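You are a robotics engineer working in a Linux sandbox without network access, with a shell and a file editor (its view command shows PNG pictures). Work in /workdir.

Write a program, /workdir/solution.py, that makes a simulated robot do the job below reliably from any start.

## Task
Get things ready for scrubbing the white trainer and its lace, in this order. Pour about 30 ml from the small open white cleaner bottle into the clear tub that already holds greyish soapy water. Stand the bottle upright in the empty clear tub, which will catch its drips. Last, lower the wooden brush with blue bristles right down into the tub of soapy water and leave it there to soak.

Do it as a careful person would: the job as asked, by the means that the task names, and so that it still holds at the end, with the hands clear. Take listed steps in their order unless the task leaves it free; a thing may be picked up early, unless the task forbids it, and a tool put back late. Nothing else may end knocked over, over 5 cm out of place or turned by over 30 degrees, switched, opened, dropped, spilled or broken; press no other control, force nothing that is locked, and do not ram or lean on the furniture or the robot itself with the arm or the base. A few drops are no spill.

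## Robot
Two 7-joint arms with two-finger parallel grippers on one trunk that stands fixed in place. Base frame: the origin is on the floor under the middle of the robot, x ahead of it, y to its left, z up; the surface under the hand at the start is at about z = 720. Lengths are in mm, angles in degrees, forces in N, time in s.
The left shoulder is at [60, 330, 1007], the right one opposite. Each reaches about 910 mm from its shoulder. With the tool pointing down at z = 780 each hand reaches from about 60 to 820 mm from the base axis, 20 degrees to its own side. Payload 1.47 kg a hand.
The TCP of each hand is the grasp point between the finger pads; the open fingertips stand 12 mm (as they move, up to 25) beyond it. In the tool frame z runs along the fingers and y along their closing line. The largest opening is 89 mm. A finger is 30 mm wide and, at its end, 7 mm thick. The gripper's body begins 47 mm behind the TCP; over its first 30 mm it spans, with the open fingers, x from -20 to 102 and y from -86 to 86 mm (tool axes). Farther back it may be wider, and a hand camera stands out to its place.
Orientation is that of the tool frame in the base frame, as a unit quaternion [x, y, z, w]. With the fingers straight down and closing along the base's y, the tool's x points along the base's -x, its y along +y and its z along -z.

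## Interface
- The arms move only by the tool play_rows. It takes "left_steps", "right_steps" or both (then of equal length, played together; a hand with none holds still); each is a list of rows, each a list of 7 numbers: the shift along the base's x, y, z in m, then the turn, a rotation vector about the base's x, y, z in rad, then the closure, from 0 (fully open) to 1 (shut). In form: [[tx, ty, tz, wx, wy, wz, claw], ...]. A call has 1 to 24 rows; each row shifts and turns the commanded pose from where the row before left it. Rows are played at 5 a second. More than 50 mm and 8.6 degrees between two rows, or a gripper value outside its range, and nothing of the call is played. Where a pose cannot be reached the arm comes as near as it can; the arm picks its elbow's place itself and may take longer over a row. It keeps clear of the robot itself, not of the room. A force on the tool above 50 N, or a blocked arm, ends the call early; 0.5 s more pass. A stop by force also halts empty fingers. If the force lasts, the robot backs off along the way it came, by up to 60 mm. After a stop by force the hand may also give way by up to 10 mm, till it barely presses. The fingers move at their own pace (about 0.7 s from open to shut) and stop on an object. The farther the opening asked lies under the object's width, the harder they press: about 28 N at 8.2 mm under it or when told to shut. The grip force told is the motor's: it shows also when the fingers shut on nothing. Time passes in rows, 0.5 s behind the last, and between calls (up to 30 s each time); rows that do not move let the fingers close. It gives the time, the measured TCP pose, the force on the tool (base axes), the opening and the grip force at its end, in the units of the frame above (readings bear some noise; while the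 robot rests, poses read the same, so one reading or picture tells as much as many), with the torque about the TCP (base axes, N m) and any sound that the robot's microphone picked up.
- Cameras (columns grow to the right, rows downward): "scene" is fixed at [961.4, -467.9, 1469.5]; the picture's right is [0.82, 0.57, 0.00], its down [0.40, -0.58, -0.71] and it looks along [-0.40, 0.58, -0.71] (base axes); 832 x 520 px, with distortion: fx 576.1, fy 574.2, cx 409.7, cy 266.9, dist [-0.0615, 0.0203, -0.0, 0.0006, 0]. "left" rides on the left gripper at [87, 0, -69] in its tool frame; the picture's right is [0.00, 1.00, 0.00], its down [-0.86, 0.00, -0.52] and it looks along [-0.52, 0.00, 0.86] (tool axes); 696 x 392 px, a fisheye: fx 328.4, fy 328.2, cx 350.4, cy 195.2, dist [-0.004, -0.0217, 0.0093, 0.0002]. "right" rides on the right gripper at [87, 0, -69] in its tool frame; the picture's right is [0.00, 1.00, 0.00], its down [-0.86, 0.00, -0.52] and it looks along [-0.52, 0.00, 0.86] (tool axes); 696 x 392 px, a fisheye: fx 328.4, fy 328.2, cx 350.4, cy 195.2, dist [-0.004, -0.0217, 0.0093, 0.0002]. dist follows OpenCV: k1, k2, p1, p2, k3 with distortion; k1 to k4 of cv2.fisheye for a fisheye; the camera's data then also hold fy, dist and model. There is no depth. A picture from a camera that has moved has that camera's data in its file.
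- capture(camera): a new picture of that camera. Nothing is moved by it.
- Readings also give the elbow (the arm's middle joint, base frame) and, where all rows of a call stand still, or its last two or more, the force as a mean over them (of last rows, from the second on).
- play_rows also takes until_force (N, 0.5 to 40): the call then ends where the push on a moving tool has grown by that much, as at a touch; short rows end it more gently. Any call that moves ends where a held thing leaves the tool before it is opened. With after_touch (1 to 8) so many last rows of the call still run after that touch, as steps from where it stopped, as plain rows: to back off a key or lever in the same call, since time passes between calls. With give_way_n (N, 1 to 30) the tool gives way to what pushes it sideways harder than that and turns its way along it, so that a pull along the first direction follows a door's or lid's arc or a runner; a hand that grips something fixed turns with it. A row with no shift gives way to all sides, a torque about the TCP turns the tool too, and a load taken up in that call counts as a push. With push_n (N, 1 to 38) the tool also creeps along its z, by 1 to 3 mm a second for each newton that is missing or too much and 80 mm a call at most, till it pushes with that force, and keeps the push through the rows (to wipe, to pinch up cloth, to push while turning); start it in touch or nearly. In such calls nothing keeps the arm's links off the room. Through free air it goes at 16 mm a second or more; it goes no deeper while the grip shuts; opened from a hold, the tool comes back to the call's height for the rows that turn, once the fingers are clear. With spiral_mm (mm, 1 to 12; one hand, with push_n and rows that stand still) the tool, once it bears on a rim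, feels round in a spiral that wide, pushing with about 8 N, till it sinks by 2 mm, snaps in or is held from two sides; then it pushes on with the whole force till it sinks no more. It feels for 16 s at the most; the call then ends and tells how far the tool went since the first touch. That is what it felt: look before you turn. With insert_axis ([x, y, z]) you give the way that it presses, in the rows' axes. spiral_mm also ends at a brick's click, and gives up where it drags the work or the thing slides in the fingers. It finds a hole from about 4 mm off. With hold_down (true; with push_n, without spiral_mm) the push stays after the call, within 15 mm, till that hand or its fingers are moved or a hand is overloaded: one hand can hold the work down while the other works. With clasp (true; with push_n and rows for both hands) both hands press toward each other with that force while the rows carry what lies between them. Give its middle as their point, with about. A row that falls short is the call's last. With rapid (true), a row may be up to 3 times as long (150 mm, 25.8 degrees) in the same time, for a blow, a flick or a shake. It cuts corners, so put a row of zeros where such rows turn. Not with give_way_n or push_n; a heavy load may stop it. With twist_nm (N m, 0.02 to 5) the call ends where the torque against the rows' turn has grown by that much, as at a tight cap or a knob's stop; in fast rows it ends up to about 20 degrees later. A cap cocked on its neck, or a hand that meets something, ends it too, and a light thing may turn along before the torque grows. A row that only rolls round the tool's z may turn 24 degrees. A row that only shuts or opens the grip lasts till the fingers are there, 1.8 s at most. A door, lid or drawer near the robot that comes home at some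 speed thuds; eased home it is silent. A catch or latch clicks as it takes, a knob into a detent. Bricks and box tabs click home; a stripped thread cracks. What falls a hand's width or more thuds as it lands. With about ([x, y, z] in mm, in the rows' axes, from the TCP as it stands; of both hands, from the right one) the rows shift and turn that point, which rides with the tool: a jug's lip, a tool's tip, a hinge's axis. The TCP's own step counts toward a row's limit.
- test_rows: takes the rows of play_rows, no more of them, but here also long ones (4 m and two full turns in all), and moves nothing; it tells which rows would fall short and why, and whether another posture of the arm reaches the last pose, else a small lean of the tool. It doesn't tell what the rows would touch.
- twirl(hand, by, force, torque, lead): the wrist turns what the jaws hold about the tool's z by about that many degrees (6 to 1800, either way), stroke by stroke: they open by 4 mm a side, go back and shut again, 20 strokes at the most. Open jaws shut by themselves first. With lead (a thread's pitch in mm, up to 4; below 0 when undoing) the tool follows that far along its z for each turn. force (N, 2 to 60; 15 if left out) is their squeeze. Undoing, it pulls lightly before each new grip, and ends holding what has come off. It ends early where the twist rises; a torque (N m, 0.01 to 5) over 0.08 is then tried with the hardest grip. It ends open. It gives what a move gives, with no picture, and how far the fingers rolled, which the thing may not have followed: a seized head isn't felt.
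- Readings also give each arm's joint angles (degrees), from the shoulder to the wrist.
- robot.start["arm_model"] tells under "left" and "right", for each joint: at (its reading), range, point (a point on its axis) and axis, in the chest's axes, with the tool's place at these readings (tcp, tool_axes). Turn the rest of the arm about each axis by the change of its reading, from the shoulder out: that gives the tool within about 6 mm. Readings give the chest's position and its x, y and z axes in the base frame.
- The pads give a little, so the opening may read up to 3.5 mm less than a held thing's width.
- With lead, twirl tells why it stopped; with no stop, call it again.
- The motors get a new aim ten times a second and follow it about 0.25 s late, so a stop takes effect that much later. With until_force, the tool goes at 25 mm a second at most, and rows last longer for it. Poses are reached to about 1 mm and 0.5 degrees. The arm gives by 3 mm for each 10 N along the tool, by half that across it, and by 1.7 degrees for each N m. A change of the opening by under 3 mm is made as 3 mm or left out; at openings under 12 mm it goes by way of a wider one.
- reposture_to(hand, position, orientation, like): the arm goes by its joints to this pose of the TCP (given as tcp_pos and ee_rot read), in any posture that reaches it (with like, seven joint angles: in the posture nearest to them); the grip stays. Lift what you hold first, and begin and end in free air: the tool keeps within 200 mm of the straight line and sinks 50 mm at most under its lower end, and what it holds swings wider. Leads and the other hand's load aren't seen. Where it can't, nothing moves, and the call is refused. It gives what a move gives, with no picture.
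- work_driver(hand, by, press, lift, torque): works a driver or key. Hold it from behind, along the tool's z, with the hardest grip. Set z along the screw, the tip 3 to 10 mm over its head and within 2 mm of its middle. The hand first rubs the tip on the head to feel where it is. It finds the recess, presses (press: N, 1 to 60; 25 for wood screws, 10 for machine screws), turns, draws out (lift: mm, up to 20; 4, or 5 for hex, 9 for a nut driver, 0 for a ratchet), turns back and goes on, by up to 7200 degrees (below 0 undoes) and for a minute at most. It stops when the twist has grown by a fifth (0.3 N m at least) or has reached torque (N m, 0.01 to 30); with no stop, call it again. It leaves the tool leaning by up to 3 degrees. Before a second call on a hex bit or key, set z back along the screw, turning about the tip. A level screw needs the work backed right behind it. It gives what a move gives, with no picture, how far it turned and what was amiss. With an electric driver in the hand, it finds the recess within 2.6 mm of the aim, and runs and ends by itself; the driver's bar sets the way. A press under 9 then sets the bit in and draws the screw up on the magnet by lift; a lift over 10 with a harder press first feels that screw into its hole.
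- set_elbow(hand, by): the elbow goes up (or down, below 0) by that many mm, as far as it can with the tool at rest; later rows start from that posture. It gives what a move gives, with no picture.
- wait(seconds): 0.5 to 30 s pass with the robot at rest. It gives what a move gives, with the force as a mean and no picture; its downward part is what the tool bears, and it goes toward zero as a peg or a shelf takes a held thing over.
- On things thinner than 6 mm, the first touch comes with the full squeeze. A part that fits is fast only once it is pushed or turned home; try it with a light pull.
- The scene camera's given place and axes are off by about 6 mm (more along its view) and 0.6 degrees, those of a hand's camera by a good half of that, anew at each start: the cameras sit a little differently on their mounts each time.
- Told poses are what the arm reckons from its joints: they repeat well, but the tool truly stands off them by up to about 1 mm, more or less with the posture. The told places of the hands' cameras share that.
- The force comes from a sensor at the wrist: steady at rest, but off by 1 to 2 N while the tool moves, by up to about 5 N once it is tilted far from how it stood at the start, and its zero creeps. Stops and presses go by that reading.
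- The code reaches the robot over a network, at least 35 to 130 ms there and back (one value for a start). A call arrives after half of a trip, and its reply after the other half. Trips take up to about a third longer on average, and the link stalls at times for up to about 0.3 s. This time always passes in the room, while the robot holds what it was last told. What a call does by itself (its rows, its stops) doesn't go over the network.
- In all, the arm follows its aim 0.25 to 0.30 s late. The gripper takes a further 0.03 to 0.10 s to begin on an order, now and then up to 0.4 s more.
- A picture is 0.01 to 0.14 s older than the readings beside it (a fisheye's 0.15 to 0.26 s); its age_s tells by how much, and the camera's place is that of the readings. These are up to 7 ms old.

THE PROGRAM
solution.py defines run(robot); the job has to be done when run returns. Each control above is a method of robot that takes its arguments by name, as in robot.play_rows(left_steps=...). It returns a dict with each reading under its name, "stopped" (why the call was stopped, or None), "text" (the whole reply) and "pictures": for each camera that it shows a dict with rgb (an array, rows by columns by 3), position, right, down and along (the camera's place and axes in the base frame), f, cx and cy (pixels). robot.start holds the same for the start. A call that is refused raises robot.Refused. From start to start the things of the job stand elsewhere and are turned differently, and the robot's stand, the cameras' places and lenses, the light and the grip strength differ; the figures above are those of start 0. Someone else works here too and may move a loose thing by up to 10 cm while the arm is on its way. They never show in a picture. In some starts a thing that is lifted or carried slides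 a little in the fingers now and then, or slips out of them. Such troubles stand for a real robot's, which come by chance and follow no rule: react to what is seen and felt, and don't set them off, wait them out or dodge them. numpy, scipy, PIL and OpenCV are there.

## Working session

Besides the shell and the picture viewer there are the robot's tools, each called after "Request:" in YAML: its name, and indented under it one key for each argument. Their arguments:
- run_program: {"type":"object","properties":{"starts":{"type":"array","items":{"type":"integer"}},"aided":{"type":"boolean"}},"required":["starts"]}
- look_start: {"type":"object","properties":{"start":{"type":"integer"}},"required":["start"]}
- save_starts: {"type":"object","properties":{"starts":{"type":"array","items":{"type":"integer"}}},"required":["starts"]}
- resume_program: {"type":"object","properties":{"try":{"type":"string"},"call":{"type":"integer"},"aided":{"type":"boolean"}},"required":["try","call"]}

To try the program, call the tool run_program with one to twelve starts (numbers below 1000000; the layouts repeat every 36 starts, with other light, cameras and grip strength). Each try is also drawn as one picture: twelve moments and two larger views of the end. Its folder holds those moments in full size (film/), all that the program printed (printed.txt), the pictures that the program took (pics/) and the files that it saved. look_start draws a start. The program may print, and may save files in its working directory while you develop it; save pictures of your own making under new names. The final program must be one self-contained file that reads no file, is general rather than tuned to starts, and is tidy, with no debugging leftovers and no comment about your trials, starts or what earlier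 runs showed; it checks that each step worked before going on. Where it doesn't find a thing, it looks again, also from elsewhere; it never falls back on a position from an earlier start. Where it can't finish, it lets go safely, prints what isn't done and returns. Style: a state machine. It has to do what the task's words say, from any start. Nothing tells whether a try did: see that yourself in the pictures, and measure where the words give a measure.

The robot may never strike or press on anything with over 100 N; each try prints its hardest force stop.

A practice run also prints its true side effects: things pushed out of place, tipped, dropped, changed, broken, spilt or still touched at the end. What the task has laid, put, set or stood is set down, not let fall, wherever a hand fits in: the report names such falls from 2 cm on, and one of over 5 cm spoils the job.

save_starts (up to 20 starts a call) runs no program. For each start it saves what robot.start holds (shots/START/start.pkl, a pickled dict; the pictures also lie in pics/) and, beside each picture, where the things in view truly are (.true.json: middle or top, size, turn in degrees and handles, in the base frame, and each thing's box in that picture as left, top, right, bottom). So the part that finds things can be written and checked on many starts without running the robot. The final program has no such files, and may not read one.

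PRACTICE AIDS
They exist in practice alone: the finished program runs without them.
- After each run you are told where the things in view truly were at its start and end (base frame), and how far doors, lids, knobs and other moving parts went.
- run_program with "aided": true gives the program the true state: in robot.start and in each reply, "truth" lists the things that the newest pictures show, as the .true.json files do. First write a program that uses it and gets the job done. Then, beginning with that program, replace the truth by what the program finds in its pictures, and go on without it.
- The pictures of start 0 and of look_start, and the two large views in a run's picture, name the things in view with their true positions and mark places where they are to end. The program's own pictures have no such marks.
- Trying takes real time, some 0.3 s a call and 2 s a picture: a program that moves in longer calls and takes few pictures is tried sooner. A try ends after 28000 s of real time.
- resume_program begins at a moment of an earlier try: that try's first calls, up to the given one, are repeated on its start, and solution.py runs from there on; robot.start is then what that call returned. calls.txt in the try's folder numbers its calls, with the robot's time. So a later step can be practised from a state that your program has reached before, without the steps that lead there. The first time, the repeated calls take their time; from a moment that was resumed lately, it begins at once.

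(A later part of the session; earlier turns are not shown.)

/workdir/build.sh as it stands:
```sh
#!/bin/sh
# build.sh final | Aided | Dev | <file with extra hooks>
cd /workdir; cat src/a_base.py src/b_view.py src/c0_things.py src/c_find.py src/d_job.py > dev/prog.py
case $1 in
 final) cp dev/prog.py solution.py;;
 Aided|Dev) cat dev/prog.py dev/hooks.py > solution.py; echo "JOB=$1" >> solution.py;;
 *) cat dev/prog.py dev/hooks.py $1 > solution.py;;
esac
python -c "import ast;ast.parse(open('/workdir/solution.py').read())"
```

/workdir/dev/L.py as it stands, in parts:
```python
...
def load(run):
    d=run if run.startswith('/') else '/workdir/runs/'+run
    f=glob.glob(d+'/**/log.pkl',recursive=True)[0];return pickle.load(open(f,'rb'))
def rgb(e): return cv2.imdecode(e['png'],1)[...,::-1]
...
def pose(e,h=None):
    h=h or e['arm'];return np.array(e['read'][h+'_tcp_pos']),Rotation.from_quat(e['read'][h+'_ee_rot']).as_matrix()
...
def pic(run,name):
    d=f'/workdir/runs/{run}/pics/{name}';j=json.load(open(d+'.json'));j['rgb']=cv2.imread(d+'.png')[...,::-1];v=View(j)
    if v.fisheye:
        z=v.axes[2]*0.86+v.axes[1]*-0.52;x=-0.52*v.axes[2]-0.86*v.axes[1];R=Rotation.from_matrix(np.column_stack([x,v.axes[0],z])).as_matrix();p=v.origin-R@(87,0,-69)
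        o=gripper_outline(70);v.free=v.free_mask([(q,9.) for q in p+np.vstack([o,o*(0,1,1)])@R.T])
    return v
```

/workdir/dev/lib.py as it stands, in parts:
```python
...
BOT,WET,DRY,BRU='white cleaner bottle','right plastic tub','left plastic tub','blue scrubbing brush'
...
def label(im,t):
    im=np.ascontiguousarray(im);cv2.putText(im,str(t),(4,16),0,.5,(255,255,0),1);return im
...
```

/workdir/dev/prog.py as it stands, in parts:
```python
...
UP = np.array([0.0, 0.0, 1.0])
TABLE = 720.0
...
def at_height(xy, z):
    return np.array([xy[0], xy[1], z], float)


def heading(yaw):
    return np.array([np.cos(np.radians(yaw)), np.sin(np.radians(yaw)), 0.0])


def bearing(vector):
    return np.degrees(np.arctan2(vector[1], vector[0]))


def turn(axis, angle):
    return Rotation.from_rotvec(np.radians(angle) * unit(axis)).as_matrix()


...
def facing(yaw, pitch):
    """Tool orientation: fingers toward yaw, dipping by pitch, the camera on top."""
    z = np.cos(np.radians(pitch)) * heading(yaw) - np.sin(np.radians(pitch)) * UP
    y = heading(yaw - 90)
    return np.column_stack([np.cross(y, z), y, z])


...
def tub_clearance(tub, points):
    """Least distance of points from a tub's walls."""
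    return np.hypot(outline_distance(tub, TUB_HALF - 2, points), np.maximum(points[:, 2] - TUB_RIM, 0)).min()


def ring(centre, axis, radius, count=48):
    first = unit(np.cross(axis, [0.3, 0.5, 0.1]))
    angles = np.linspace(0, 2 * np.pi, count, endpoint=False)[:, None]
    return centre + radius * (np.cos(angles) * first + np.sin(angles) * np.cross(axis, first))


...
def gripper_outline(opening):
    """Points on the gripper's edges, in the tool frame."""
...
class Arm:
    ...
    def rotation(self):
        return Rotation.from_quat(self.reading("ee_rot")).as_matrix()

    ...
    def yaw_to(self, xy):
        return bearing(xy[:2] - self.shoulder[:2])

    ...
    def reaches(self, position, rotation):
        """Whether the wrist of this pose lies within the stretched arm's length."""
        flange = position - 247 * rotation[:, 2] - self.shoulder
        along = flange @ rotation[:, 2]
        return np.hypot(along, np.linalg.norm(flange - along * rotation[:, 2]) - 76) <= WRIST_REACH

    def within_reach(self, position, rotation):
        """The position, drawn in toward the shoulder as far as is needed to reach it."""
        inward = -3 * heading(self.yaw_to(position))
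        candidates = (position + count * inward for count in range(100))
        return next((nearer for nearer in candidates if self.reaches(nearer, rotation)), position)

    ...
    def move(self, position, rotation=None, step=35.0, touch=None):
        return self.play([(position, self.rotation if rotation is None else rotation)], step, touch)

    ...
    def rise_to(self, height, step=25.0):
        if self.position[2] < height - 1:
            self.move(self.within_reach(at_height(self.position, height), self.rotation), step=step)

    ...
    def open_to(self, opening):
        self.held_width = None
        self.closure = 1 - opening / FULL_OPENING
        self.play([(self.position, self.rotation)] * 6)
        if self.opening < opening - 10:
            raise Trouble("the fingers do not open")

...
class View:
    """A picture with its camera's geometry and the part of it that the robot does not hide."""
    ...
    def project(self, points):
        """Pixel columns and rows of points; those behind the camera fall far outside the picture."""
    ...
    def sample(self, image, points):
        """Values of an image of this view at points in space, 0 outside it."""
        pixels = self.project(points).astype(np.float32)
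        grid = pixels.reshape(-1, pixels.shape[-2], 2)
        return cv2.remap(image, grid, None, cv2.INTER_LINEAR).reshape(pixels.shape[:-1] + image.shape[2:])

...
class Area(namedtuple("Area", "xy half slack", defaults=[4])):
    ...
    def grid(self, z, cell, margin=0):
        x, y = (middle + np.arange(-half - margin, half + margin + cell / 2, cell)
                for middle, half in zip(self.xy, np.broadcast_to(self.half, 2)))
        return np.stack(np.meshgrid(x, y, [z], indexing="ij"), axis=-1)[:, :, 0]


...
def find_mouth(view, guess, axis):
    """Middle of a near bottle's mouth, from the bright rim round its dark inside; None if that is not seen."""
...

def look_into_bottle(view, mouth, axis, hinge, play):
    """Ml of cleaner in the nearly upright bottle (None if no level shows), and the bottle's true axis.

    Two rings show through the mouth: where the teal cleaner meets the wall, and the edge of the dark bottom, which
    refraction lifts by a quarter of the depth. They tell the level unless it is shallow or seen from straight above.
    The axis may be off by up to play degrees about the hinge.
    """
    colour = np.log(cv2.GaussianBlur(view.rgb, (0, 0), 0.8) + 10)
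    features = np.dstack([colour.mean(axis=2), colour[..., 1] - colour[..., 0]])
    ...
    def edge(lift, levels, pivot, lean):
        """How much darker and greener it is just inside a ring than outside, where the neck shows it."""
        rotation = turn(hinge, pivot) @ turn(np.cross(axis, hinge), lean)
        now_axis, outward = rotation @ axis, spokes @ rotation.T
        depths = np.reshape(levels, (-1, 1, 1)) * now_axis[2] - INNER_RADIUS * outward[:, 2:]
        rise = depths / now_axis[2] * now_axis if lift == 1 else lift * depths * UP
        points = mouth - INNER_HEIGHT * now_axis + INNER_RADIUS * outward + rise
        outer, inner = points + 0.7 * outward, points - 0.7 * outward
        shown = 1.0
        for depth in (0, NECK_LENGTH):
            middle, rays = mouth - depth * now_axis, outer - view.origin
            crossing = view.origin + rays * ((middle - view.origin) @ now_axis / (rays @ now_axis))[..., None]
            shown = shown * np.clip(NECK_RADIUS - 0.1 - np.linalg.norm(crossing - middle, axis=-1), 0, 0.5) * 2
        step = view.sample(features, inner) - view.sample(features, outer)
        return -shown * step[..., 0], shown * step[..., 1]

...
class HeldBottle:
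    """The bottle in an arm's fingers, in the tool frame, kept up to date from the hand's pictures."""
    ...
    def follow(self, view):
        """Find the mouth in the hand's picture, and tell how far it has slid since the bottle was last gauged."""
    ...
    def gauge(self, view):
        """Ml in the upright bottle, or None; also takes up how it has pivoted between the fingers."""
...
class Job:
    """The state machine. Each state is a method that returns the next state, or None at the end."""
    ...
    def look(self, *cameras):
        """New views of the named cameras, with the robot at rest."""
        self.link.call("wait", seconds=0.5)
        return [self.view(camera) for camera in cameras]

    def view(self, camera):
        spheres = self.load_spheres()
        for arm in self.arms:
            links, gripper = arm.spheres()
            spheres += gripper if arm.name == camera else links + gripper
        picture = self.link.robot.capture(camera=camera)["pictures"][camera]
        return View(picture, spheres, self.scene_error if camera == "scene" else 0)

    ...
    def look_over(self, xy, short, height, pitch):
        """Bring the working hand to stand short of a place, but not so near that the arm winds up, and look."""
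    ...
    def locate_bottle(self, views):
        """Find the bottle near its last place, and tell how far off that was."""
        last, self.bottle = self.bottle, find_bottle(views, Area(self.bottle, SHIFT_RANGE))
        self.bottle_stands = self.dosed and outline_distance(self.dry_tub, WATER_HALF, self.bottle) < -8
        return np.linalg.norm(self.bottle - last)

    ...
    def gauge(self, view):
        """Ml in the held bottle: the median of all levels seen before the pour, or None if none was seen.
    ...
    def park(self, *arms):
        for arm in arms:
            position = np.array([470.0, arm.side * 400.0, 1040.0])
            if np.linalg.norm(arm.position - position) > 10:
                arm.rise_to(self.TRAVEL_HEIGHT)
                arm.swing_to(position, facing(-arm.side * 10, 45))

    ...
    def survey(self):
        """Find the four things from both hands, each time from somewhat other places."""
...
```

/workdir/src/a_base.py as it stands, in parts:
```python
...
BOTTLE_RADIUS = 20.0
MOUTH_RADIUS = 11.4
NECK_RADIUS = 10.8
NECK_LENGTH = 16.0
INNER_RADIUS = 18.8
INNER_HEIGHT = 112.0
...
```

View /workdir/view/a.png

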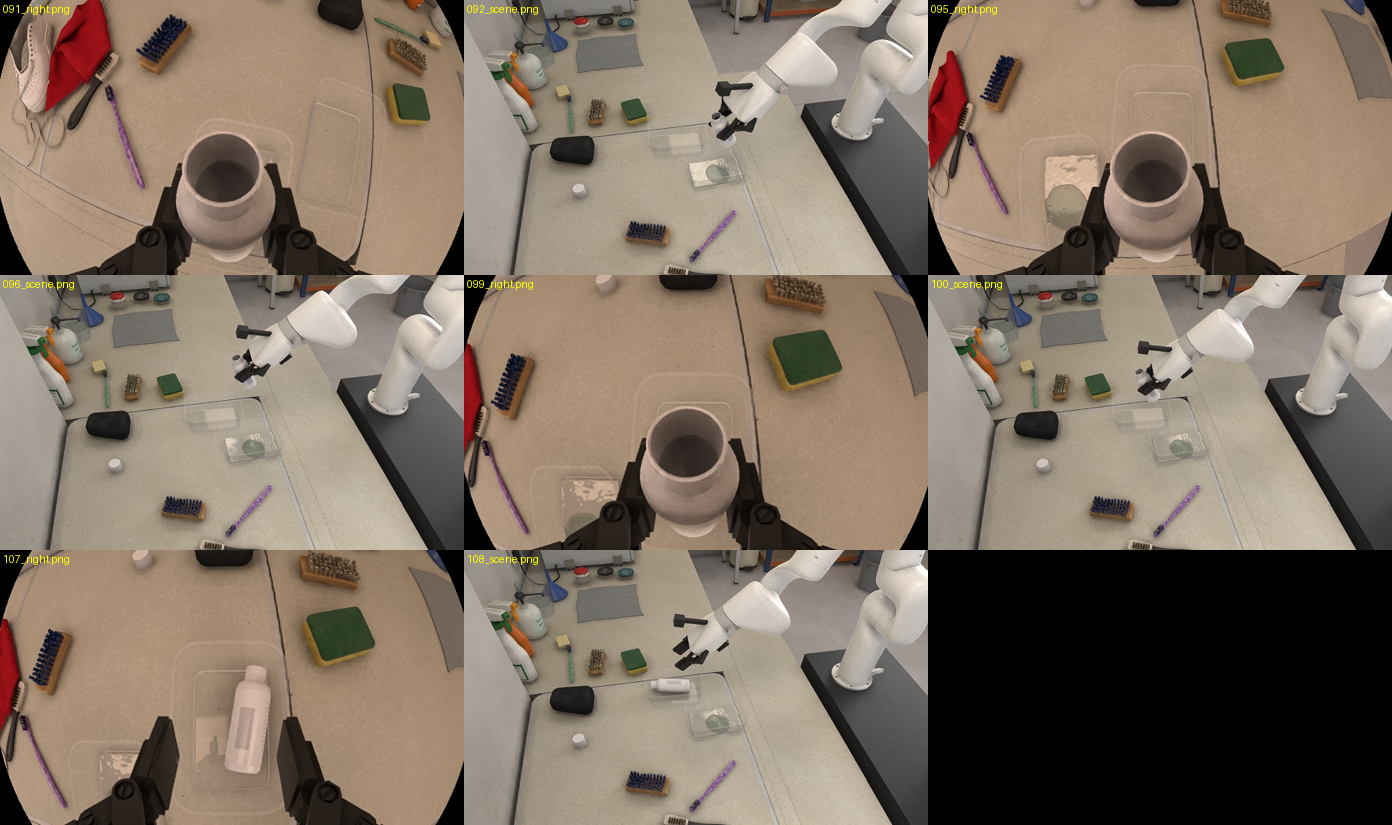

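```bash
cd /workdir/dev && cat > t_ax.py <<'E'
from L import *
import types
def toolpose(v):
    z=v.axes[2]*0.86+v.axes[1]*-0.52;x=-0.52*v.axes[2]-0.86*v.axes[1];R=Rotation.from_matrix(np.column_stack([x,v.axes[0],z])).as_matrix();return v.origin-R@(87,0,-69),R
if __name__=='__main__':
    run=sys.argv[1];ns=sys.argv[2:];v=pic(run,ns[0]);p,R=toolpose(v);arm=types.SimpleNamespace(position=p,rotation=R)
    m=find_mouth(v,at_height(p+10*heading(bearing(R[:,2])),834),UP);hb=HeldBottle(arm,m);ims=[]
    for n in ns[1:]:
        v=pic(run,n);arm.position,arm.rotation=toolpose(v)
        try:
            c=hb.gauge(v) if hb.tilt<30 else ('slide',round(hb.follow(v),1))
        except Trouble as t: c=t
        print(n,'hand pitch %.1f'%np.degrees(np.arcsin(-arm.rotation[2,2])),'believed %.1f'%hb.pitch,np.round(hb.mouth,1),c)
        im=v.rgb.copy()
        for d,r in((0,11.4),(112,18.8),(114,20),(26,20)):
            for u in v.project(ring(arm.position+arm.rotation@(hb.mouth-d*hb.axis),arm.rotation@hb.axis,r,24)): cv2.circle(im,tuple(int(round(x)) for x in u),0,(255,255,0) if d>100 else (255,0,0),-1)
        ims.append(label(cv2.resize(np.clip(im[170:392,250:450]*1.2,0,255).astype(np.uint8),None,fx=1.35,fy=1.35),n))
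    grid(ims,5,'a')
E
python t_ax.py 033_start1076 034_right 038_right 042_right 046_right 052_right 058_right 064_right 070_right 074_right 080_right 091_right 095_right 099_right
```

```text
038_right hand pitch 35.0 believed 35.4 [ 43.4  -3.9 -21.4] 45.76928582123941
042_right hand pitch 35.0 believed 35.5 [ 43.4  -3.8 -21.4] 45.818680316114715
046_right hand pitch 35.6 believed 35.7 [ 41.4  -3.6 -23.9] 43.11012591163841
052_right hand pitch 34.0 believed 35.7 [ 41.5  -2.9 -23.8] ('slide', np.float64(0.7))
058_right hand pitch 35.8 believed 33.8 [ 42.4  -3.7 -22.9] 44.57350189586288
064_right hand pitch 33.6 believed 33.8 [ 43.4  -3.1 -17. ] ('slide', np.float64(6.0))
070_right hand pitch 33.9 believed 44.7 [ 43.   -3.5 -14.2] None
074_right hand pitch 44.6 believed 45.2 [ 41.7  -3.5 -12.9] None
080_right hand pitch 33.9 believed 45.2 [ 41.7  -3.5 -12.7] ('slide', np.float64(0.2))
091_right hand pitch 45.0 believed 44.8 [ 45.3  -3.5 -16.9] None
095_right hand pitch 45.1 believed 45.0 [ 44.6  -3.4 -16.3] None
099_right hand pitch 44.7 believed 44.9 [ 44.5  -3.3 -16.2] None
```

View /workdir/view/a.png

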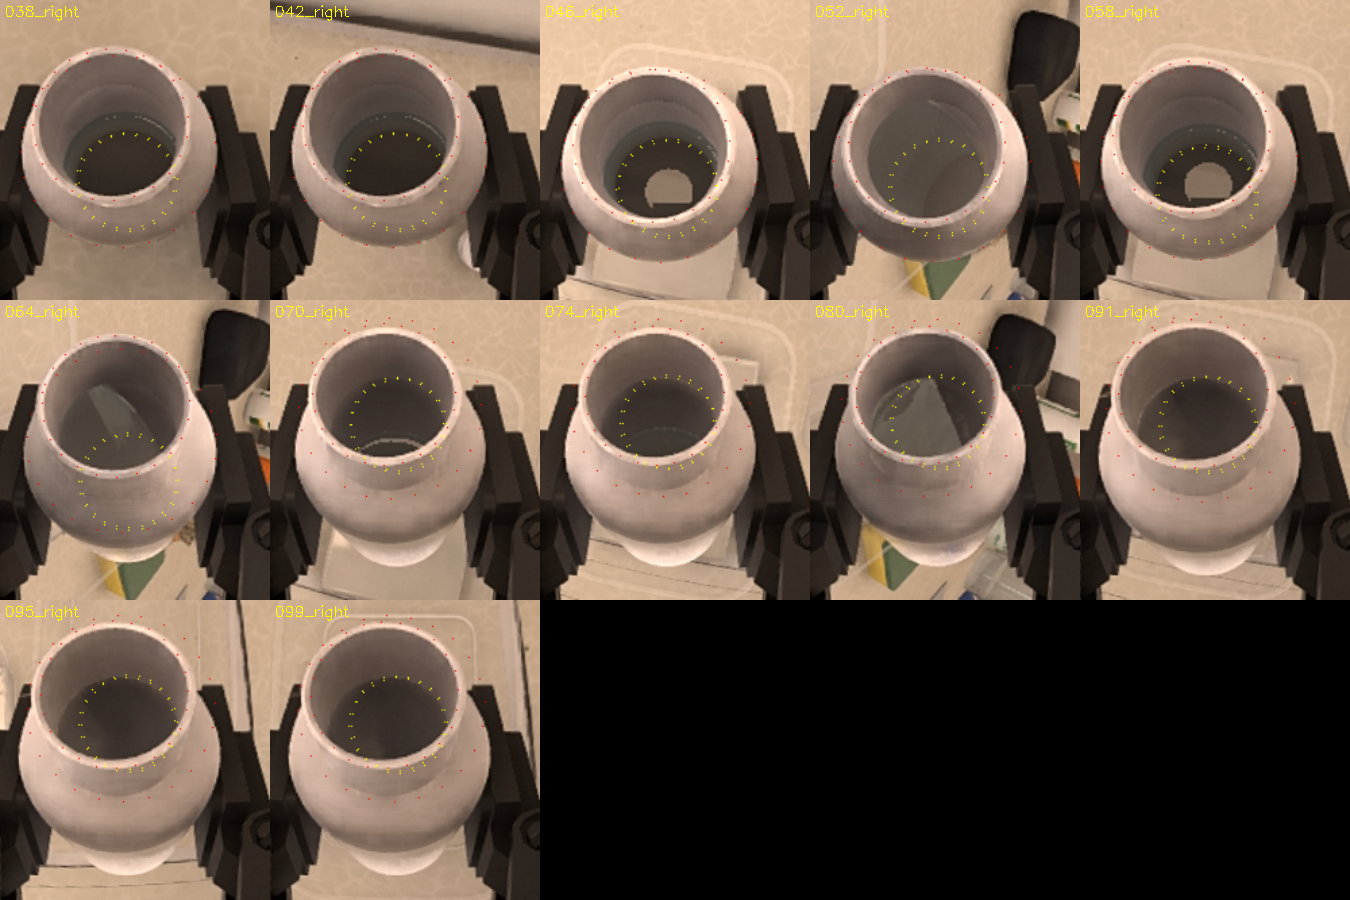

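```bash
cd /workdir
cat > dev/x7.py <<'E'
def run(robot):
    j=Job(robot);j.survey();a=j.arm=j.arms[0];j.park(j.arms[1]);a.open_to(72);out=[]
    j.locate_bottle(j.look_over(j.bottle,70,j.TRAVEL_HEIGHT,32))
    for pitch,short,h in((35,8,72),(28,10,76),(22,8,80),(17,6,84),(24,2,72),(42,8,74),(48,10,72),(54,6,78)):
        yaw=a.yaw_to(j.bottle);R=facing(yaw,pitch);p=at_height(j.bottle,TABLE+h)-short*heading(yaw)
        if not a.reaches(p,R) or min(tub_clearance(t,p+gripper_outline(72)@R.T) for t in(j.wet_tub,j.dry_tub))<5: continue
        a.move(a.within_reach(p+75*UP,R),R)
        if a.move(p,R,step=5,touch=6): a.rise_to(880);continue
        a.open_to(0.0);robot.wait(seconds=.5);pic=robot.capture(camera=a.name)['pictures'][a.name]
        out.append((pic,a.position,a.rotation,j.bottle));a.open_to(72);a.rise_to(880);j.locate_bottle(j.look(a.name))
    pickle.dump(out,open('piv.pkl','wb'));print(len(out))
E
./build.sh dev/x7.py
```

```text
(no output)
```

Request:
run_program:
  starts: [1048,1050,1051,1058,50,12]
  aided: true

```text
start 1048: the program ran to its end; ended at 155 s after 94 calls; force stops 0; side effects: none; picture: runs/034_start1048/film.png
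truly, at the start (base frame, mm): white cleaner bottle middle [810.0, 221.0, 777.0], turned 153.0 degrees; right plastic tub middle [580.0, 60.0, 751.0], turned 0.0 degrees; left plastic tub middle [650.0, -110.0, 751.0], turned -90.0 degrees; blue scrubbing brush middle [725.0, 166.0, 737.0], turned 64.0 degrees; purple toothbrush middle [574.0, 211.0, 728.0], turned 40.0 degrees; black suede brush middle [630.0, 309.0, 730.0], turned -20.0 degrees; sponge middle [730.0, -280.0, 736.0]; white shoelace middle [555.0, 479.0, 735.0]
truly, at the end (base frame, mm): white cleaner bottle middle [808.0, 196.0, 777.0], turned 143.0 degrees; right plastic tub middle [580.0, 60.0, 751.0], turned 0.0 degrees; left plastic tub middle [650.0, -110.0, 751.0], turned -90.0 degrees; blue scrubbing brush middle [725.0, 166.0, 737.0], turned 64.0 degrees; black suede brush middle [630.0, 309.0, 730.0], turned -20.0 degrees; white bottle cap middle [900.0, 20.0, 734.0], turned -90.0 degrees; red cloth middle [739.0, 404.0, 733.0], its own corners [[571.0, 409.0, 743.0], [752.0, 394.0, 725.0], [831.0, 487.0, 723.0], [788.0, 413.0, 773.0]], 45% lying open; purple toothbrush middle [574.0, 211.0, 728.0], turned 40.0 degrees; black polishing block middle [923.0, -127.0, 742.0], turned -94.0 degrees; unlaced white trainer middle [680.0, 536.0, 773.0], turned -138.0 degrees; white shoelace middle [555.0, 479.0, 735.0]; sponge middle [730.0, -280.0, 736.0]
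truly, parts that move: spray bottle trigger turns from 0 (shut) to 20 (open) degrees: -0 at the start, -0 to -0 on the way, -0 at the end
8

start 1050: the program ran to its end; ended at 90 s after 49 calls; force stops 0; side effects: none; picture: runs/034_start1050/film.png
truly, at the start (base frame, mm): white cleaner bottle middle [716.0, 108.0, 777.0], turned -63.0 degrees; right plastic tub middle [625.0, 5.0, 751.0], turned -94.0 degrees; left plastic tub middle [650.0, -160.0, 751.0], turned -90.0 degrees; blue scrubbing brush middle [808.0, 148.0, 737.0], turned -81.0 degrees; purple toothbrush middle [574.0, 161.0, 728.0], turned 40.0 degrees; black suede brush middle [630.0, 259.0, 730.0], turned -20.0 degrees; white shoelace middle [555.0, 429.0, 735.0]
truly, at the end (base frame, mm): white cleaner bottle middle [714.0, 96.0, 777.0], turned -62.0 degrees; right plastic tub middle [625.0, 4.0, 751.0], turned -94.0 degrees; left plastic tub middle [650.0, -160.0, 751.0], turned -90.0 degrees; blue scrubbing brush middle [808.0, 148.0, 737.0], turned -81.0 degrees; purple toothbrush middle [574.0, 161.0, 728.0], turned 40.0 degrees; black suede brush middle [630.0, 259.0, 730.0], turned -20.0 degrees; white bottle cap middle [900.0, -30.0, 734.0], turned -90.0 degrees; red cloth middle [739.0, 354.0, 733.0], its own corners [[571.0, 359.0, 743.0], [752.0, 344.0, 725.0], [831.0, 437.0, 723.0], [788.0, 363.0, 773.0]], 45% lying open; black polishing block middle [923.0, -177.0, 742.0], turned -94.0 degrees; white shoelace middle [555.0, 429.0, 735.0]; sponge middle [730.0, -330.0, 736.0]; unlaced white trainer middle [680.0, 486.0, 773.0], turned -138.0 degrees
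truly, parts that move: spray bottle trigger turns from 0 (shut) to 20 (open) degrees: -0 at the start, -0 to -0 on the way, -0 at the end
3

start 1051: the program ran to its end; ended at 153 s after 94 calls; force stops 0; side effects: none; picture: runs/034_start1051/film.png
truly, at the start (base frame, mm): white cleaner bottle middle [862.0, 237.0, 777.0], turned -7.0 degrees; right plastic tub middle [598.0, 48.0, 751.0], turned -115.0 degrees; left plastic tub middle [650.0, -110.0, 751.0], turned -90.0 degrees; blue scrubbing brush middle [794.0, 172.0, 737.0], turned -178.0 degrees; purple toothbrush middle [574.0, 211.0, 728.0], turned 40.0 degrees; black suede brush middle [630.0, 309.0, 730.0], turned -20.0 degrees; white shoelace middle [555.0, 479.0, 735.0]; red cloth middle [739.0, 404.0, 733.0], its own corners [[571.0, 409.0, 743.0], [752.0, 394.0, 725.0], [831.0, 487.0, 723.0], [788.0, 413.0, 773.0]], 45% lying open; sponge middle [730.0, -280.0, 736.0]; unlaced white trainer middle [680.0, 536.0, 773.0], turned -138.0 degrees
truly, at the end (base frame, mm): white cleaner bottle middle [869.0, 264.0, 777.0], turned -4.0 degrees; right plastic tub middle [598.0, 48.0, 751.0], turned -115.0 degrees; left plastic tub middle [650.0, -110.0, 751.0], turned -90.0 degrees; blue scrubbing brush middle [794.0, 172.0, 737.0], turned -178.0 degrees; red cloth middle [739.0, 404.0, 733.0], its own corners [[571.0, 409.0, 743.0], [752.0, 394.0, 725.0], [831.0, 487.0, 723.0], [788.0, 413.0, 773.0]], 45% lying open; black suede brush middle [630.0, 309.0, 730.0], turned -20.0 degrees; white bottle cap middle [900.0, 20.0, 734.0], turned -90.0 degrees; purple toothbrush middle [574.0, 211.0, 728.0], turned 40.0 degrees; unlaced white trainer middle [680.0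, 536.0, 773.0], turned -138.0 degrees; white shoelace middle [555.0, 479.0, 735.0]; sponge middle [730.0, -280.0, 736.0]; black polishing block middle [923.0, -127.0, 742.0], turned -94.0 degrees
truly, parts that move: spray bottle trigger turns from 0 (shut) to 20 (open) degrees: -0 at the start, -0 to -0 on the way, -0 at the end
8

start 1058: the program ran to its end; ended at 159 s after 94 calls; force stops 0; side effects: none; picture: runs/034_start1058/film.png
truly, at the start (base frame, mm): white cleaner bottle middle [870.0, 183.0, 777.0], turned -116.0 degrees; right plastic tub middle [580.0, 60.0, 751.0], turned 0.0 degrees; left plastic tub middle [650.0, -110.0, 751.0], turned -90.0 degrees; blue scrubbing brush middle [747.0, 144.0, 737.0], turned 81.0 degrees; purple toothbrush middle [574.0, 212.0, 728.0], turned 40.0 degrees; black suede brush middle [630.0, 309.0, 730.0], turned -20.0 degrees; white shoelace middle [555.0, 480.0, 735.0]
truly, at the end (base frame, mm): white cleaner bottle middle [879.0, 213.0, 777.0], turned -116.0 degrees; right plastic tub middle [580.0, 60.0, 751.0], turned 0.0 degrees; left plastic tub middle [650.0, -110.0, 751.0], turned -90.0 degrees; blue scrubbing brush middle [747.0, 144.0, 737.0], turned 81.0 degrees; white bottle cap middle [900.0, 20.0, 734.0], turned -90.0 degrees; red cloth middle [739.0, 404.0, 733.0], its own corners [[571.0, 409.0, 743.0], [752.0, 394.0, 725.0], [830.0, 487.0, 723.0], [788.0, 413.0, 773.0]], 45% lying open; black suede brush middle [630.0, 309.0, 730.0], turned -20.0 degrees; purple toothbrush middle [574.0, 212.0, 728.0], turned 40.0 degrees; black polishing block middle [923.0, -127.0, 742.0], turned -94.0 degrees; unlaced white trainer middle [680.0, 536.0, 773.0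], turned -138.0 degrees; sponge middle [730.0, -280.0, 736.0]; white shoelace middle [555.0, 480.0, 735.0]
truly, parts that move: spray bottle trigger turns from 0 (shut) to 20 (open) degrees: -0 at the start, -0 to -0 on the way, -0 at the end
8

start 50: the program ran to its end; ended at 154 s after 94 calls; force stops 0; side effects: none; picture: runs/034_start50/film.png
truly, at the start (base frame, mm): white cleaner bottle middle [870.0, 183.0, 777.0], turned -116.0 degrees; right plastic tub middle [580.0, 60.0, 751.0], turned 0.0 degrees; left plastic tub middle [650.0, -110.0, 751.0], turned -90.0 degrees; blue scrubbing brush middle [747.0, 144.0, 737.0], turned 81.0 degrees; purple toothbrush middle [574.0, 211.0, 728.0], turned 40.0 degrees; black suede brush middle [630.0, 309.0, 730.0], turned -20.0 degrees; sponge middle [730.0, -280.0, 736.0]
truly, at the end (base frame, mm): white cleaner bottle middle [875.0, 195.0, 777.0], turned -117.0 degrees; right plastic tub middle [580.0, 60.0, 751.0], turned 0.0 degrees; left plastic tub middle [650.0, -110.0, 751.0], turned -90.0 degrees; blue scrubbing brush middle [747.0, 144.0, 737.0], turned 81.0 degrees; white bottle cap middle [900.0, 20.0, 734.0], turned -90.0 degrees; red cloth middle [739.0, 404.0, 733.0], its own corners [[571.0, 409.0, 743.0], [752.0, 394.0, 725.0], [831.0, 487.0, 723.0], [788.0, 413.0, 773.0]], 45% lying open; black suede brush middle [630.0, 309.0, 730.0], turned -20.0 degrees; purple toothbrush middle [574.0, 211.0, 728.0], turned 40.0 degrees; black polishing block middle [923.0, -127.0, 742.0], turned -94.0 degrees; unlaced white trainer middle [680.0, 536.0, 773.0], turned -138.0 degrees; sponge middle [730.0, -280.0, 736.0]; white shoelace middle [555.0, 479.0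, 735.0]
truly, parts that move: spray bottle trigger turns from 0 (shut) to 20 (open) degrees: -0 at the start, -0 to -0 on the way, -0 at the end
8

start 12: the program ran to its end; ended at 49 s after 22 calls; force stops 0; side effects: none; picture: runs/034_start12/film.png
truly, at the start (base frame, mm): white cleaner bottle middle [904.0, 66.0, 777.0], turned -5.0 degrees; right plastic tub middle [613.0, -12.0, 751.0], turned -76.0 degrees; left plastic tub middle [659.0, -190.0, 751.0], turned -104.0 degrees; blue scrubbing brush middle [808.0, 166.0, 737.0], turned 113.0 degrees; purple toothbrush middle [574.0, 161.0, 728.0], turned 40.0 degrees; black suede brush middle [630.0, 259.0, 730.0], turned -20.0 degrees; white shoelace middle [555.0, 429.0, 735.0]
truly, at the end (base frame, mm): white cleaner bottle middle [904.0, 66.0, 777.0], turned -5.0 degrees; right plastic tub middle [613.0, -12.0, 751.0], turned -76.0 degrees; left plastic tub middle [659.0, -190.0, 751.0], turned -104.0 degrees; blue scrubbing brush middle [808.0, 166.0, 737.0], turned 113.0 degrees; white bottle cap middle [900.0, -30.0, 734.0], turned -90.0 degrees; black suede brush middle [630.0, 259.0, 730.0], turned -20.0 degrees; black polishing block middle [923.0, -177.0, 742.0], turned -94.0 degrees; purple toothbrush middle [574.0, 161.0, 728.0], turned 40.0 degrees; red cloth middle [739.0, 354.0, 733.0], its own corners [[571.0, 359.0, 743.0], [752.0, 344.0, 725.0], [831.0, 437.0, 723.0], [788.0, 363.0, 773.0]], 45% lying open; sponge middle [730.0, -330.0, 736.0]
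truly, parts that move: spray bottle trigger turns from 0 (shut) to 20 (open) degrees: -0 at the start, -0 to -0 on the way, -0 at the end
0
```

```bash
cd /workdir/dev && cat > mkds.py <<'E'
from L import *
from t_ax import toolpose
D=[]
for f in sorted(glob.glob('/workdir/runs/034*/**/piv.pkl',recursive=True)):
    for k,(pc,p,R,b) in enumerate(pickle.load(open(f,'rb'))):
        v=View(pc);m=find_mouth(v,at_height(b,834),UP)
        if m is None: print('nomouth',f,k);continue
        D.append(('piv',f.split('start')[1].split('/')[0]+'_%d'%k,pc,R,m,UP))
for run in sorted(glob.glob('/workdir/runs/01[6-9]_*')+glob.glob('/workdir/runs/02[03]_*')):
    try: log=load(run)[0]
    except Exception: continue
    for i,e in enumerate(log[:-2]):
        if e['cam']=='scene' or not e['held'] or e['cam']!=e['arm']: continue
        if not('bring_bottle_to' in e['stack'] or e['stack'][-3:-2]==['take_bottle'] or 'take_bottle' in e['stack'][-3:]): continue
        n=log[i+1] if log[i+1]['cam']!='scene' else log[i+2]
        if not n['held'] or np.allclose(n['held'][0],e['held'][0]): continue
        p,R=pose(e);ax=R@n['held'][1];t=e['truth'].get(BOT,{}).get('tilt')
        D.append(('log',os.path.basename(run)[1:3]+'_'+run.split('start')[1]+'_%d'%i,dict(e['pic'],rgb=np.ascontiguousarray(rgb(e))),R,p+R@n['held'][0],ax))
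for n in('070','074','091','095','099'):
    d=f'/workdir/runs/033_start1076/pics/{n}_right';j=json.load(open(d+'.json'));j['rgb']=cv2.imread(d+'.png')[...,::-1];v=View(j);p,R=toolpose(v)
    ax=R@(facing(0,24).T@UP);D.append(('bad',n,j,R,find_mouth(v,p+R@(43,-3.5,-14),ax),ax))
pickle.dump(D,open('/tmp/ds.pkl','wb'));print(Counter(d[0] for d in D))
E
python mkds.py
cat > lean.py <<'E'
from L import *
def find_lean(view, mouth, axis, hinge, play, dbg=False):
    light = np.log(cv2.GaussianBlur(view.rgb.mean(axis=2), (0, 0), 0.8) + 10)
    spokes = ring(np.zeros(3), axis, 1.0, 72)

    def edges(pivot):
        rotation = turn(hinge, pivot)
        now_axis, outward = rotation @ axis, spokes @ rotation.T
        def passes(points, depth):
            middle, rays = mouth - depth * now_axis, points - view.origin
            crossing = view.origin + rays * ((middle - view.origin) @ now_axis / (rays @ now_axis))[..., None]
            return np.linalg.norm(crossing - middle, axis=-1)
        out = []
        for depth, radius in ((16, 10.8), (16, 12), (26, 20), (113, 20)):
            points = mouth - depth * now_axis + radius * outward
            if radius < 11: shown = passes(points, 0) < 10
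            else: shown = (passes(points, 0) > 12.8) & ((depth < 100) | (passes(points, 26) > 20.8))
            size = np.linalg.norm(mouth - depth * now_axis - view.origin) / view.focal[0]
            profile = view.sample(light, points + size * np.array([-4.5, -1.5, 1.5, 4.5])[:, None, None] * outward)
            steps = ndimage.uniform_filter1d(np.diff(profile, axis=0), 5, axis=1, mode="wrap")
            sharp = np.abs(steps[1] - (steps[0] + steps[2]) / 2) if MODE==0 else np.abs(steps[1]) - np.maximum(np.abs(steps[0]),np.abs(steps[2])) if MODE==1 else np.abs(steps[1]) - (np.abs(steps[0])+np.abs(steps[2]))/2
            out.append((shown * np.tanh(sharp / SC)).sum())
        return out
    pivots = np.arange(-26, 26.1, 0.5)
    return pivots, np.array([edges(p) for p in pivots])
MODE=2;SC=.05
if __name__=='__main__':
    import matplotlib;matplotlib.use('Agg');import matplotlib.pyplot as plt
    D=pickle.load(open('/tmp/ds.pkl','rb'));res=[]
    for MODE,SC in((0,.05),(1,.05),(2,.05),(2,.02),(2,.12)):
        S=[]
        for kind,name,pc,R,m,ax in D:
            pv,s=find_lean(View(pc),m,ax,R[:,1],0);S.append(s)
        S=np.array(S);kinds=np.array([d[0] for d in D])
        def rep(w):
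            e=pv[(S@np.array(w)).argmax(1)];return ' '.join(f'{k}:{np.median(e[kinds==k]):+.1f},{(abs(e[kinds==k])>3).sum()},{(abs(e[kinds==k])>6).sum()}' for k in('piv','log','bad'))
        print(MODE,SC);[print('  ',w,rep(w)) for w in((1,0,0,0),(0,0,1,0),(1,1,1,1),(1,1,1,0),(1,0,1,.5))]
E
time python lean.py 2>&1 | tail -40
```

```text
Counter({'log': 185, 'piv': 35, 'bad': 5})
Traceback (most recent call last):
  File "/workdir/dev/lean.py", line 28, in <module>
    import matplotlib;matplotlib.use('Agg');import matplotlib.pyplot as plt
    ^^^^^^^^^^^^^^^^^
ModuleNotFoundError: No module named 'matplotlib'
real	0m0.974s
user	0m0.816s
sys	0m0.114s
```

```bash
cd /workdir/dev && sed -i '/import matplotlib/d' lean.py && time python lean.py 2>&1 | tail -40
```

```text
0 0.05
   (1, 0, 0, 0) piv:+13.0,25,25 log:+9.5,160,130 bad:+24.5,5,5
   (0, 0, 1, 0) piv:-0.5,3,2 log:+1.0,28,2 bad:+0.5,0,0
   (1, 1, 1, 1) piv:-0.5,4,4 log:-0.5,116,81 bad:+0.5,0,0
   (1, 1, 1, 0) piv:-0.5,7,7 log:+3.0,91,49 bad:+0.5,0,0
   (1, 0, 1, 0.5) piv:-0.5,11,11 log:+3.5,96,55 bad:+0.5,0,0
1 0.05
   (1, 0, 0, 0) piv:-0.5,11,10 log:-11.5,160,135 bad:+0.0,0,0
   (0, 0, 1, 0) piv:+0.0,2,0 log:+0.5,4,2 bad:+0.5,0,0
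   (1, 1, 1, 1) piv:+0.0,0,0 log:+0.0,3,1 bad:+0.5,0,0
   (1, 1, 1, 0) piv:+0.0,0,0 log:+0.0,4,2 bad:+0.5,0,0
   (1, 0, 1, 0.5) piv:+0.0,0,0 log:+0.0,8,6 bad:+0.5,0,0
2 0.05
   (1, 0, 0, 0) piv:-0.5,11,6 log:+0.5,119,72 bad:+0.0,0,0
   (0, 0, 1, 0) piv:+0.0,3,1 log:+0.0,2,0 bad:+0.5,0,0
   (1, 1, 1, 1) piv:+0.0,0,0 log:+0.5,6,4 bad:+0.5,0,0
   (1, 1, 1, 0) piv:+0.0,0,0 log:+0.5,3,1 bad:+0.5,0,0
   (1, 0, 1, 0.5) piv:+0.0,0,0 log:+0.5,7,5 bad:+0.5,0,0
2 0.02
   (1, 0, 0, 0) piv:-0.5,10,4 log:+2.5,127,59 bad:-0.5,0,0
   (0, 0, 1, 0) piv:+0.0,4,1 log:+0.5,3,0 bad:+0.5,0,0
   (1, 1, 1, 1) piv:+0.0,1,0 log:+0.5,10,7 bad:+0.5,0,0
   (1, 1, 1, 0) piv:-0.5,1,0 log:+0.5,9,6 bad:+0.5,0,0
   (1, 0, 1, 0.5) piv:+0.0,1,0 log:+0.5,15,12 bad:+0.5,0,0
2 0.12
   (1, 0, 0, 0) piv:-0.5,11,7 log:+1.0,115,94 bad:+0.0,0,0
   (0, 0, 1, 0) piv:+0.0,3,1 log:+0.5,2,0 bad:+0.5,0,0
   (1, 1, 1, 1) piv:+0.0,0,0 log:+0.5,3,1 bad:+0.5,0,0
   (1, 1, 1, 0) piv:-0.5,0,0 log:+0.5,3,1 bad:+0.5,0,0
   (1, 0, 1, 0.5) piv:+0.0,0,0 log:+0.5,4,2 bad:+0.5,0,0
real	2m0.699s
user	1m59.022s
sys	0m0.274s
```

```bash
cd /workdir && python - <<'E'
p='src/c0_things.py';s=open(p).read()
s=s.replace('''def look_into_bottle(view''','''def off_axis(view, points, middle, axis):
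    """How far from a ring's middle the rays from the camera to points pass through the ring's plane."""
    rays = points - view.origin
    crossings = view.origin + rays * ((middle - view.origin) @ axis / (rays @ axis))[..., None]
    return np.linalg.norm(crossings - middle, axis=-1)


def find_axis(view, mouth, axis, hinge, play):
    """The axis of a near bottle that may have pivoted about a hinge by some play degrees, to within a few degrees.

    It is told by the edges below the mouth: the neck's lower end, inside and outside, and the shoulder.
    """
    light = np.log(cv2.GaussianBlur(view.rgb.mean(axis=2), (0, 0), 0.8) + 10)
    spokes = ring(np.zeros(3), axis, 1.0, 72)
    edges = ((NECK_LENGTH, NECK_RADIUS, 0.4), (NECK_LENGTH, NECK_RADIUS + 1.2, 1), (SHOULDER_DEPTH, BOTTLE_RADIUS, 1))

    def sharpness(pivot, depth, radius):
        rotation = turn(hinge, pivot)
        middle, outward = mouth - depth * rotation @ axis, spokes @ rotation.T
        points = middle + radius * outward
        beyond_rim = off_axis(view, points, mouth, rotation @ axis) - MOUTH_RADIUS
        shown = beyond_rim * np.sign(radius - MOUTH_RADIUS) > 1.4
        across = np.array([-4.5, -1.5, 1.5, 4.5]) * np.linalg.norm(middle - view.origin) / view.focal[0]
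        steps = np.diff(view.sample(light, points + across[:, None, None] * outward), axis=0)
        inner, edge, outer = np.abs(ndimage.uniform_filter1d(steps, 5, mode="wrap"))
        return shown @ np.tanh((edge - (inner + outer) / 2) / 0.1)

    def score(pivot):
        return sum(share * sharpness(pivot, depth, radius) for depth, radius, share in edges) - (pivot / play) ** 2

    return turn(hinge, max(np.arange(-25, 25.1, 0.5), key=score)) @ axis


def look_into_bottle(view''')
s=s.replace('''            middle, rays = mouth - depth * now_axis, outer - view.origin
            crossing = view.origin + rays * ((middle - view.origin) @ now_axis / (rays @ now_axis))[..., None]
            shown = shown * np.clip(NECK_RADIUS - 0.1 - np.linalg.norm(crossing - middle, axis=-1), 0, 0.5) * 2
''','''            margin = NECK_RADIUS - 0.1 - off_axis(view, outer, mouth - depth * now_axis, now_axis)
            shown = shown * np.clip(2 * margin, 0, 1)
''')
open(p,'w').write(s)
p='src/a_base.py';s=open(p).read()
s=s.replace("INNER_RADIUS = 18.8","SHOULDER_DEPTH = 26.0\nINNER_RADIUS = 18.8");open(p,'w').write(s)
E
./build.sh Dev; cd dev; cat > t_ln.py <<'E'
from L import *
D=pickle.load(open('/tmp/ds.pkl','rb'));half=int(sys.argv[1]);rng=np.random.default_rng(half);E=[]
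ang=lambda a,b,h:np.degrees(np.arctan2(np.cross(b,a)@h,a@b))
for kind,name,pc,R,m,ax in D[half::2]:
    v=View(pc);h=R[:,1];off=rng.choice([-1,1])*rng.uniform(6,16);a0=turn(h,off)@ax
    m1=find_mouth(v,m+rng.normal(0,2,3),a0)
    if m1 is None: print(kind,name,'no mouth',round(off));continue
    a1=find_axis(v,m1,a0,h,10)
    m2=find_mouth(v,m1,a1);a2=find_axis(v,m2,a1,h,10)
    b=find_axis(v,m,ax,h,3)
    e=[ang(a,ax,h) for a in(a1,a2,b)];E.append(e)
    if max(map(abs,e))>2.6: print(kind,name,round(off),np.round(e,1),'cam off %.0f'%np.linalg.norm(np.cross(v.origin-m,ax)))
E=np.array(E);print('mean',E.mean(0).round(2),'sd',E.std(0).round(2),len(E))
E
(timeout 570 python t_ln.py 0 > /tmp/o1 2>&1 & timeout 570 python t_ln.py 1 >/tmp/o2 2>&1; wait; cat /tmp/o1 /tmp/o2)
```

```text
Traceback (most recent call last):
  File "/workdir/dev/t_ln.py", line 8, in <module>
    a1=find_axis(v,m1,a0,h,10)
       ^^^^^^^^^
NameError: name 'find_axis' is not defined. Did you mean: 'find_tubs'?
Traceback (most recent call last):
  File "/workdir/dev/t_ln.py", line 8, in <module>
    a1=find_axis(v,m1,a0,h,10)
       ^^^^^^^^^
NameError: name 'find_axis' is not defined. Did you mean: 'find_tubs'?
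```

```bash
cd /workdir && grep -n "def look_into_bottle\|def follow_tub" src/*.py && python - <<'E'
p='src/c_find.py';s=open(p).read()
assert 'def look_into_bottle(view' in s
s=s.replace('''def look_into_bottle(view''','''def off_axis(view, points, middle, axis):
    """How far from a ring's middle the rays from the camera to points pass through the ring's plane."""
    rays = points - view.origin
    crossings = view.origin + rays * ((middle - view.origin) @ axis / (rays @ axis))[..., None]
    return np.linalg.norm(crossings - middle, axis=-1)


def find_axis(view, mouth, axis, hinge, play):
    """The axis of a near bottle that may have pivoted about a hinge by some play degrees, to within a few degrees.

    It is told by the edges below the mouth: the neck's lower end, inside and outside, and the shoulder.
    """
    light = np.log(cv2.GaussianBlur(view.rgb.mean(axis=2), (0, 0), 0.8) + 10)
    spokes = ring(np.zeros(3), axis, 1.0, 72)
    edges = ((NECK_LENGTH, NECK_RADIUS, 0.4), (NECK_LENGTH, NECK_RADIUS + 1.2, 1), (SHOULDER_DEPTH, BOTTLE_RADIUS, 1))

    def sharpness(pivot, depth, radius):
        rotation = turn(hinge, pivot)
        middle, outward = mouth - depth * rotation @ axis, spokes @ rotation.T
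        points = middle + radius * outward
        beyond_rim = off_axis(view, points, mouth, rotation @ axis) - MOUTH_RADIUS
        shown = beyond_rim * np.sign(radius - MOUTH_RADIUS) > 1.4
        across = np.array([-4.5, -1.5, 1.5, 4.5]) * np.linalg.norm(middle - view.origin) / view.focal[0]
        steps = np.diff(view.sample(light, points + across[:, None, None] * outward), axis=0)
        inner, edge, outer = np.abs(ndimage.uniform_filter1d(steps, 5, mode="wrap"))
        return shown @ np.tanh((edge - (inner + outer) / 2) / 0.1)

    def score(pivot):
        return sum(share * sharpness(pivot, depth, radius) for depth, radius, share in edges) - (pivot / play) ** 2

    return turn(hinge, max(np.arange(-25, 25.1, 0.5), key=score)) @ axis


def look_into_bottle(view''')
old='''            middle, rays = mouth - depth * now_axis, outer - view.origin
            crossing = view.origin + rays * ((middle - view.origin) @ now_axis / (rays @ now_axis))[..., None]
            shown = shown * np.clip(NECK_RADIUS - 0.1 - np.linalg.norm(crossing - middle, axis=-1), 0, 0.5) * 2
'''
assert old in s
s=s.replace(old,'''            margin = NECK_RADIUS - 0.1 - off_axis(view, outer, mouth - depth * now_axis, now_axis)
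            shown = shown * np.clip(2 * margin, 0, 1)
''')
open(p,'w').write(s)
E
./build.sh Dev; cd dev; (timeout 570 python t_ln.py 0 > /tmp/o1 2>&1 & timeout 570 python t_ln.py 1 >/tmp/o2 2>&1; wait; cat /tmp/o1 /tmp/o2)
```

```text
src/c0_things.py:189:def follow_tub(views, tub, other, least_fit):
src/c_find.py:31:def look_into_bottle(view, mouth, axis, hinge, play):
piv 1048_2 15 [-4.4  0.1 -0.5] cam off 42
piv 1058_3 14 [-8.6  6.9 -1. ] cam off 49
log 16_51_29 -16 [-26.2 -24.2  -1. ] cam off 5
log 18_56_19 10 [3.8 3.3 3. ] cam off 4
log 18_57_14 -15 [-32.8 -46.3   0. ] cam off 15
log 18_58_14 -15 [-29.6 -34.6   0. ] cam off 14
log 18_60_15 -15 [-33.7 -36.7  -0.5] cam off 17
log 18_61_30 -13 [-34.6 -12.1   1. ] cam off 16
log 19_62_14 -13 [-27.9 -29.4   1. ] cam off 12
log 19_62_48 -12 [-35.2 -26.2   0. ] cam off 14
log 19_63_15 -15 [-33.3 -46.3   0.5] cam off 15
log 19_65_15 -15 [-29.5 -22.5   0. ] cam off 11
log 19_70_13 -16 [-28.3 -21.8   1.5] cam off 14
log 20_67_15 -13 [-31.2 -26.7   0.5] cam off 13
log 20_69_25 -16 [2.8 3.8 3.5] cam off 2
log 23_1004_15 -14 [-31.9 -56.4   0. ] cam off 14
bad 070 -16 [3.8 1.3 1. ] cam off 32
bad 091 -11 [2.8 0.3 0.5] cam off 30
bad 099 -10 [3.6 0.6 0.5] cam off 30
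mean [-2.98 -3.05  0.27] sd [ 9.87 10.76  0.84] 113
piv 1048_1 -16 [-28. -43.   0.] cam off 32
piv 1051_0 -16 [-28.8 -27.8   1.5] cam off 14
piv 1058_2 14 [-4.5  0.  -0.5] cam off 42
log 16_53_27 -13 [-28.  -24.5   0.5] cam off 13
log 16_54_19 -16 [-32.7 -29.2   0. ] cam off 17
log 18_56_21 -14 [2.6 3.1 3. ] cam off 4
log 18_58_15 -16 [-31.  -33.   -0.5] cam off 14
log 18_58_21 -12 [-32.3 -26.3  -0.5] cam off 14
log 18_59_19 -12 [-30.1 -25.6  -1.5] cam off 7
log 18_62_15 -13 [-31.7 -25.2   0.5] cam off 12
log 18_62_52 -13 [-27.  -21.5   2. ] cam off 12
log 19_62_15 -16 [-29.6 -29.1   1. ] cam off 12
log 19_62_50 -14 [-34.4 -25.4   0. ] cam off 14
log 19_66_21 -14 [-30.6 -30.1  -1. ] cam off 13
log 19_70_14 -15 [-31.7 -25.2   1.5] cam off 14
log 20_38_15 -16 [-33.7 -32.7   0.5] cam off 16
log 20_48_14 -14 [-20.1  -5.1   0.5] cam off 20
log 20_67_14 -15 [-31.7 -34.2   0.5] cam off 13
log 23_68_14 -15 [-31.  -25.5   0. ] cam off 15
log 23_69_21 14 [-2.7 -3.7 -4. ] cam off 1
bad 074 -13 [-3.8  1.2  0.5] cam off 32
mean [-4.38 -3.85  0.27] sd [11.03 10.36  1.  ] 112
```

```bash
cd /workdir/dev && cat > t_l2.py <<'E'
from L import *
D={d[1]:d for d in pickle.load(open('/tmp/ds.pkl','rb'))}
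ang=lambda a,b,h:np.degrees(np.arctan2(np.cross(b,a)@h,a@b))
import time
for name in('16_51_29','18_57_14','19_62_48','1051_0','1048_1','1058_3'):
    kind,_,pc,R,m,ax=D[name];v=View(pc);h=R[:,1];fw=np.cross(ax,h)
    for off in(-15,-10,14):
        a0=turn(h,off)@ax;t=time.time();m1=find_mouth(v,m,a0);t=time.time()-t
        print(name,off,'mouth err',np.round([(m1-m)@fw,(m1-m)@h,(m1-m)@ax],1),'axis',round(ang(find_axis(v,m1,a0,h,10),ax,h),1),'with true mouth',round(ang(find_axis(v,m,a0,h,10),ax,h),1),'%.1fs'%t)
E
python t_l2.py
```

```text
16_51_29 -15 mouth err [ 0.2 -0.   1.5] axis -26.5 with true mouth -1.0 0.6s
16_51_29 -10 mouth err [ 0.1 -0.   0.6] axis -1.0 with true mouth -1.0 0.6s
16_51_29 14 mouth err [-0.5 -0.   0.5] axis -0.0 with true mouth -1.0 0.6s
18_57_14 -15 mouth err [-0.2 -0.2  3.2] axis -32.5 with true mouth 0.5 0.6s
18_57_14 -10 mouth err [0.1 0.  1.5] axis 0.0 with true mouth 0.5 0.6s
18_57_14 14 mouth err [-0.2 -0.  -0.8] axis 1.0 with true mouth -0.0 0.6s
19_62_48 -15 mouth err [-0.1  0.1  3. ] axis -35.5 with true mouth -1.0 0.8s
19_62_48 -10 mouth err [0.1 0.  1.7] axis -0.5 with true mouth -0.5 0.5s
19_62_48 14 mouth err [-0.3 -0.  -0.3] axis 0.0 with true mouth -1.0 0.5s
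1051_0 -15 mouth err [-0.   0.1  2.7] axis -29.0 with true mouth 1.5 0.9s
1051_0 -10 mouth err [ 0.2 -0.   1.3] axis 0.5 with true mouth 1.5 0.5s
1051_0 14 mouth err [-0.3  0.  -0.7] axis 2.0 with true mouth 1.5 0.5s
1048_1 -15 mouth err [-1.7 -0.2  4.1] axis 3.5 with true mouth -0.0 0.6s
1048_1 -10 mouth err [-1.1 -0.1  3.5] axis 1.0 with true mouth 0.0 0.6s
1048_1 14 mouth err [ 0.8  0.1 -2.8] axis -1.0 with true mouth -0.0 1.1s
1058_3 -15 mouth err [-1.6  0.2  0.4] axis 8.5 with true mouth -0.5 1.1s
1058_3 -10 mouth err [-2.1  0.3  3. ] axis 7.0 with true mouth -1.0 0.6s
1058_3 14 mouth err [ 4.5 -1.  -7.2] axis -9.5 with true mouth -0.5 0.7s
```

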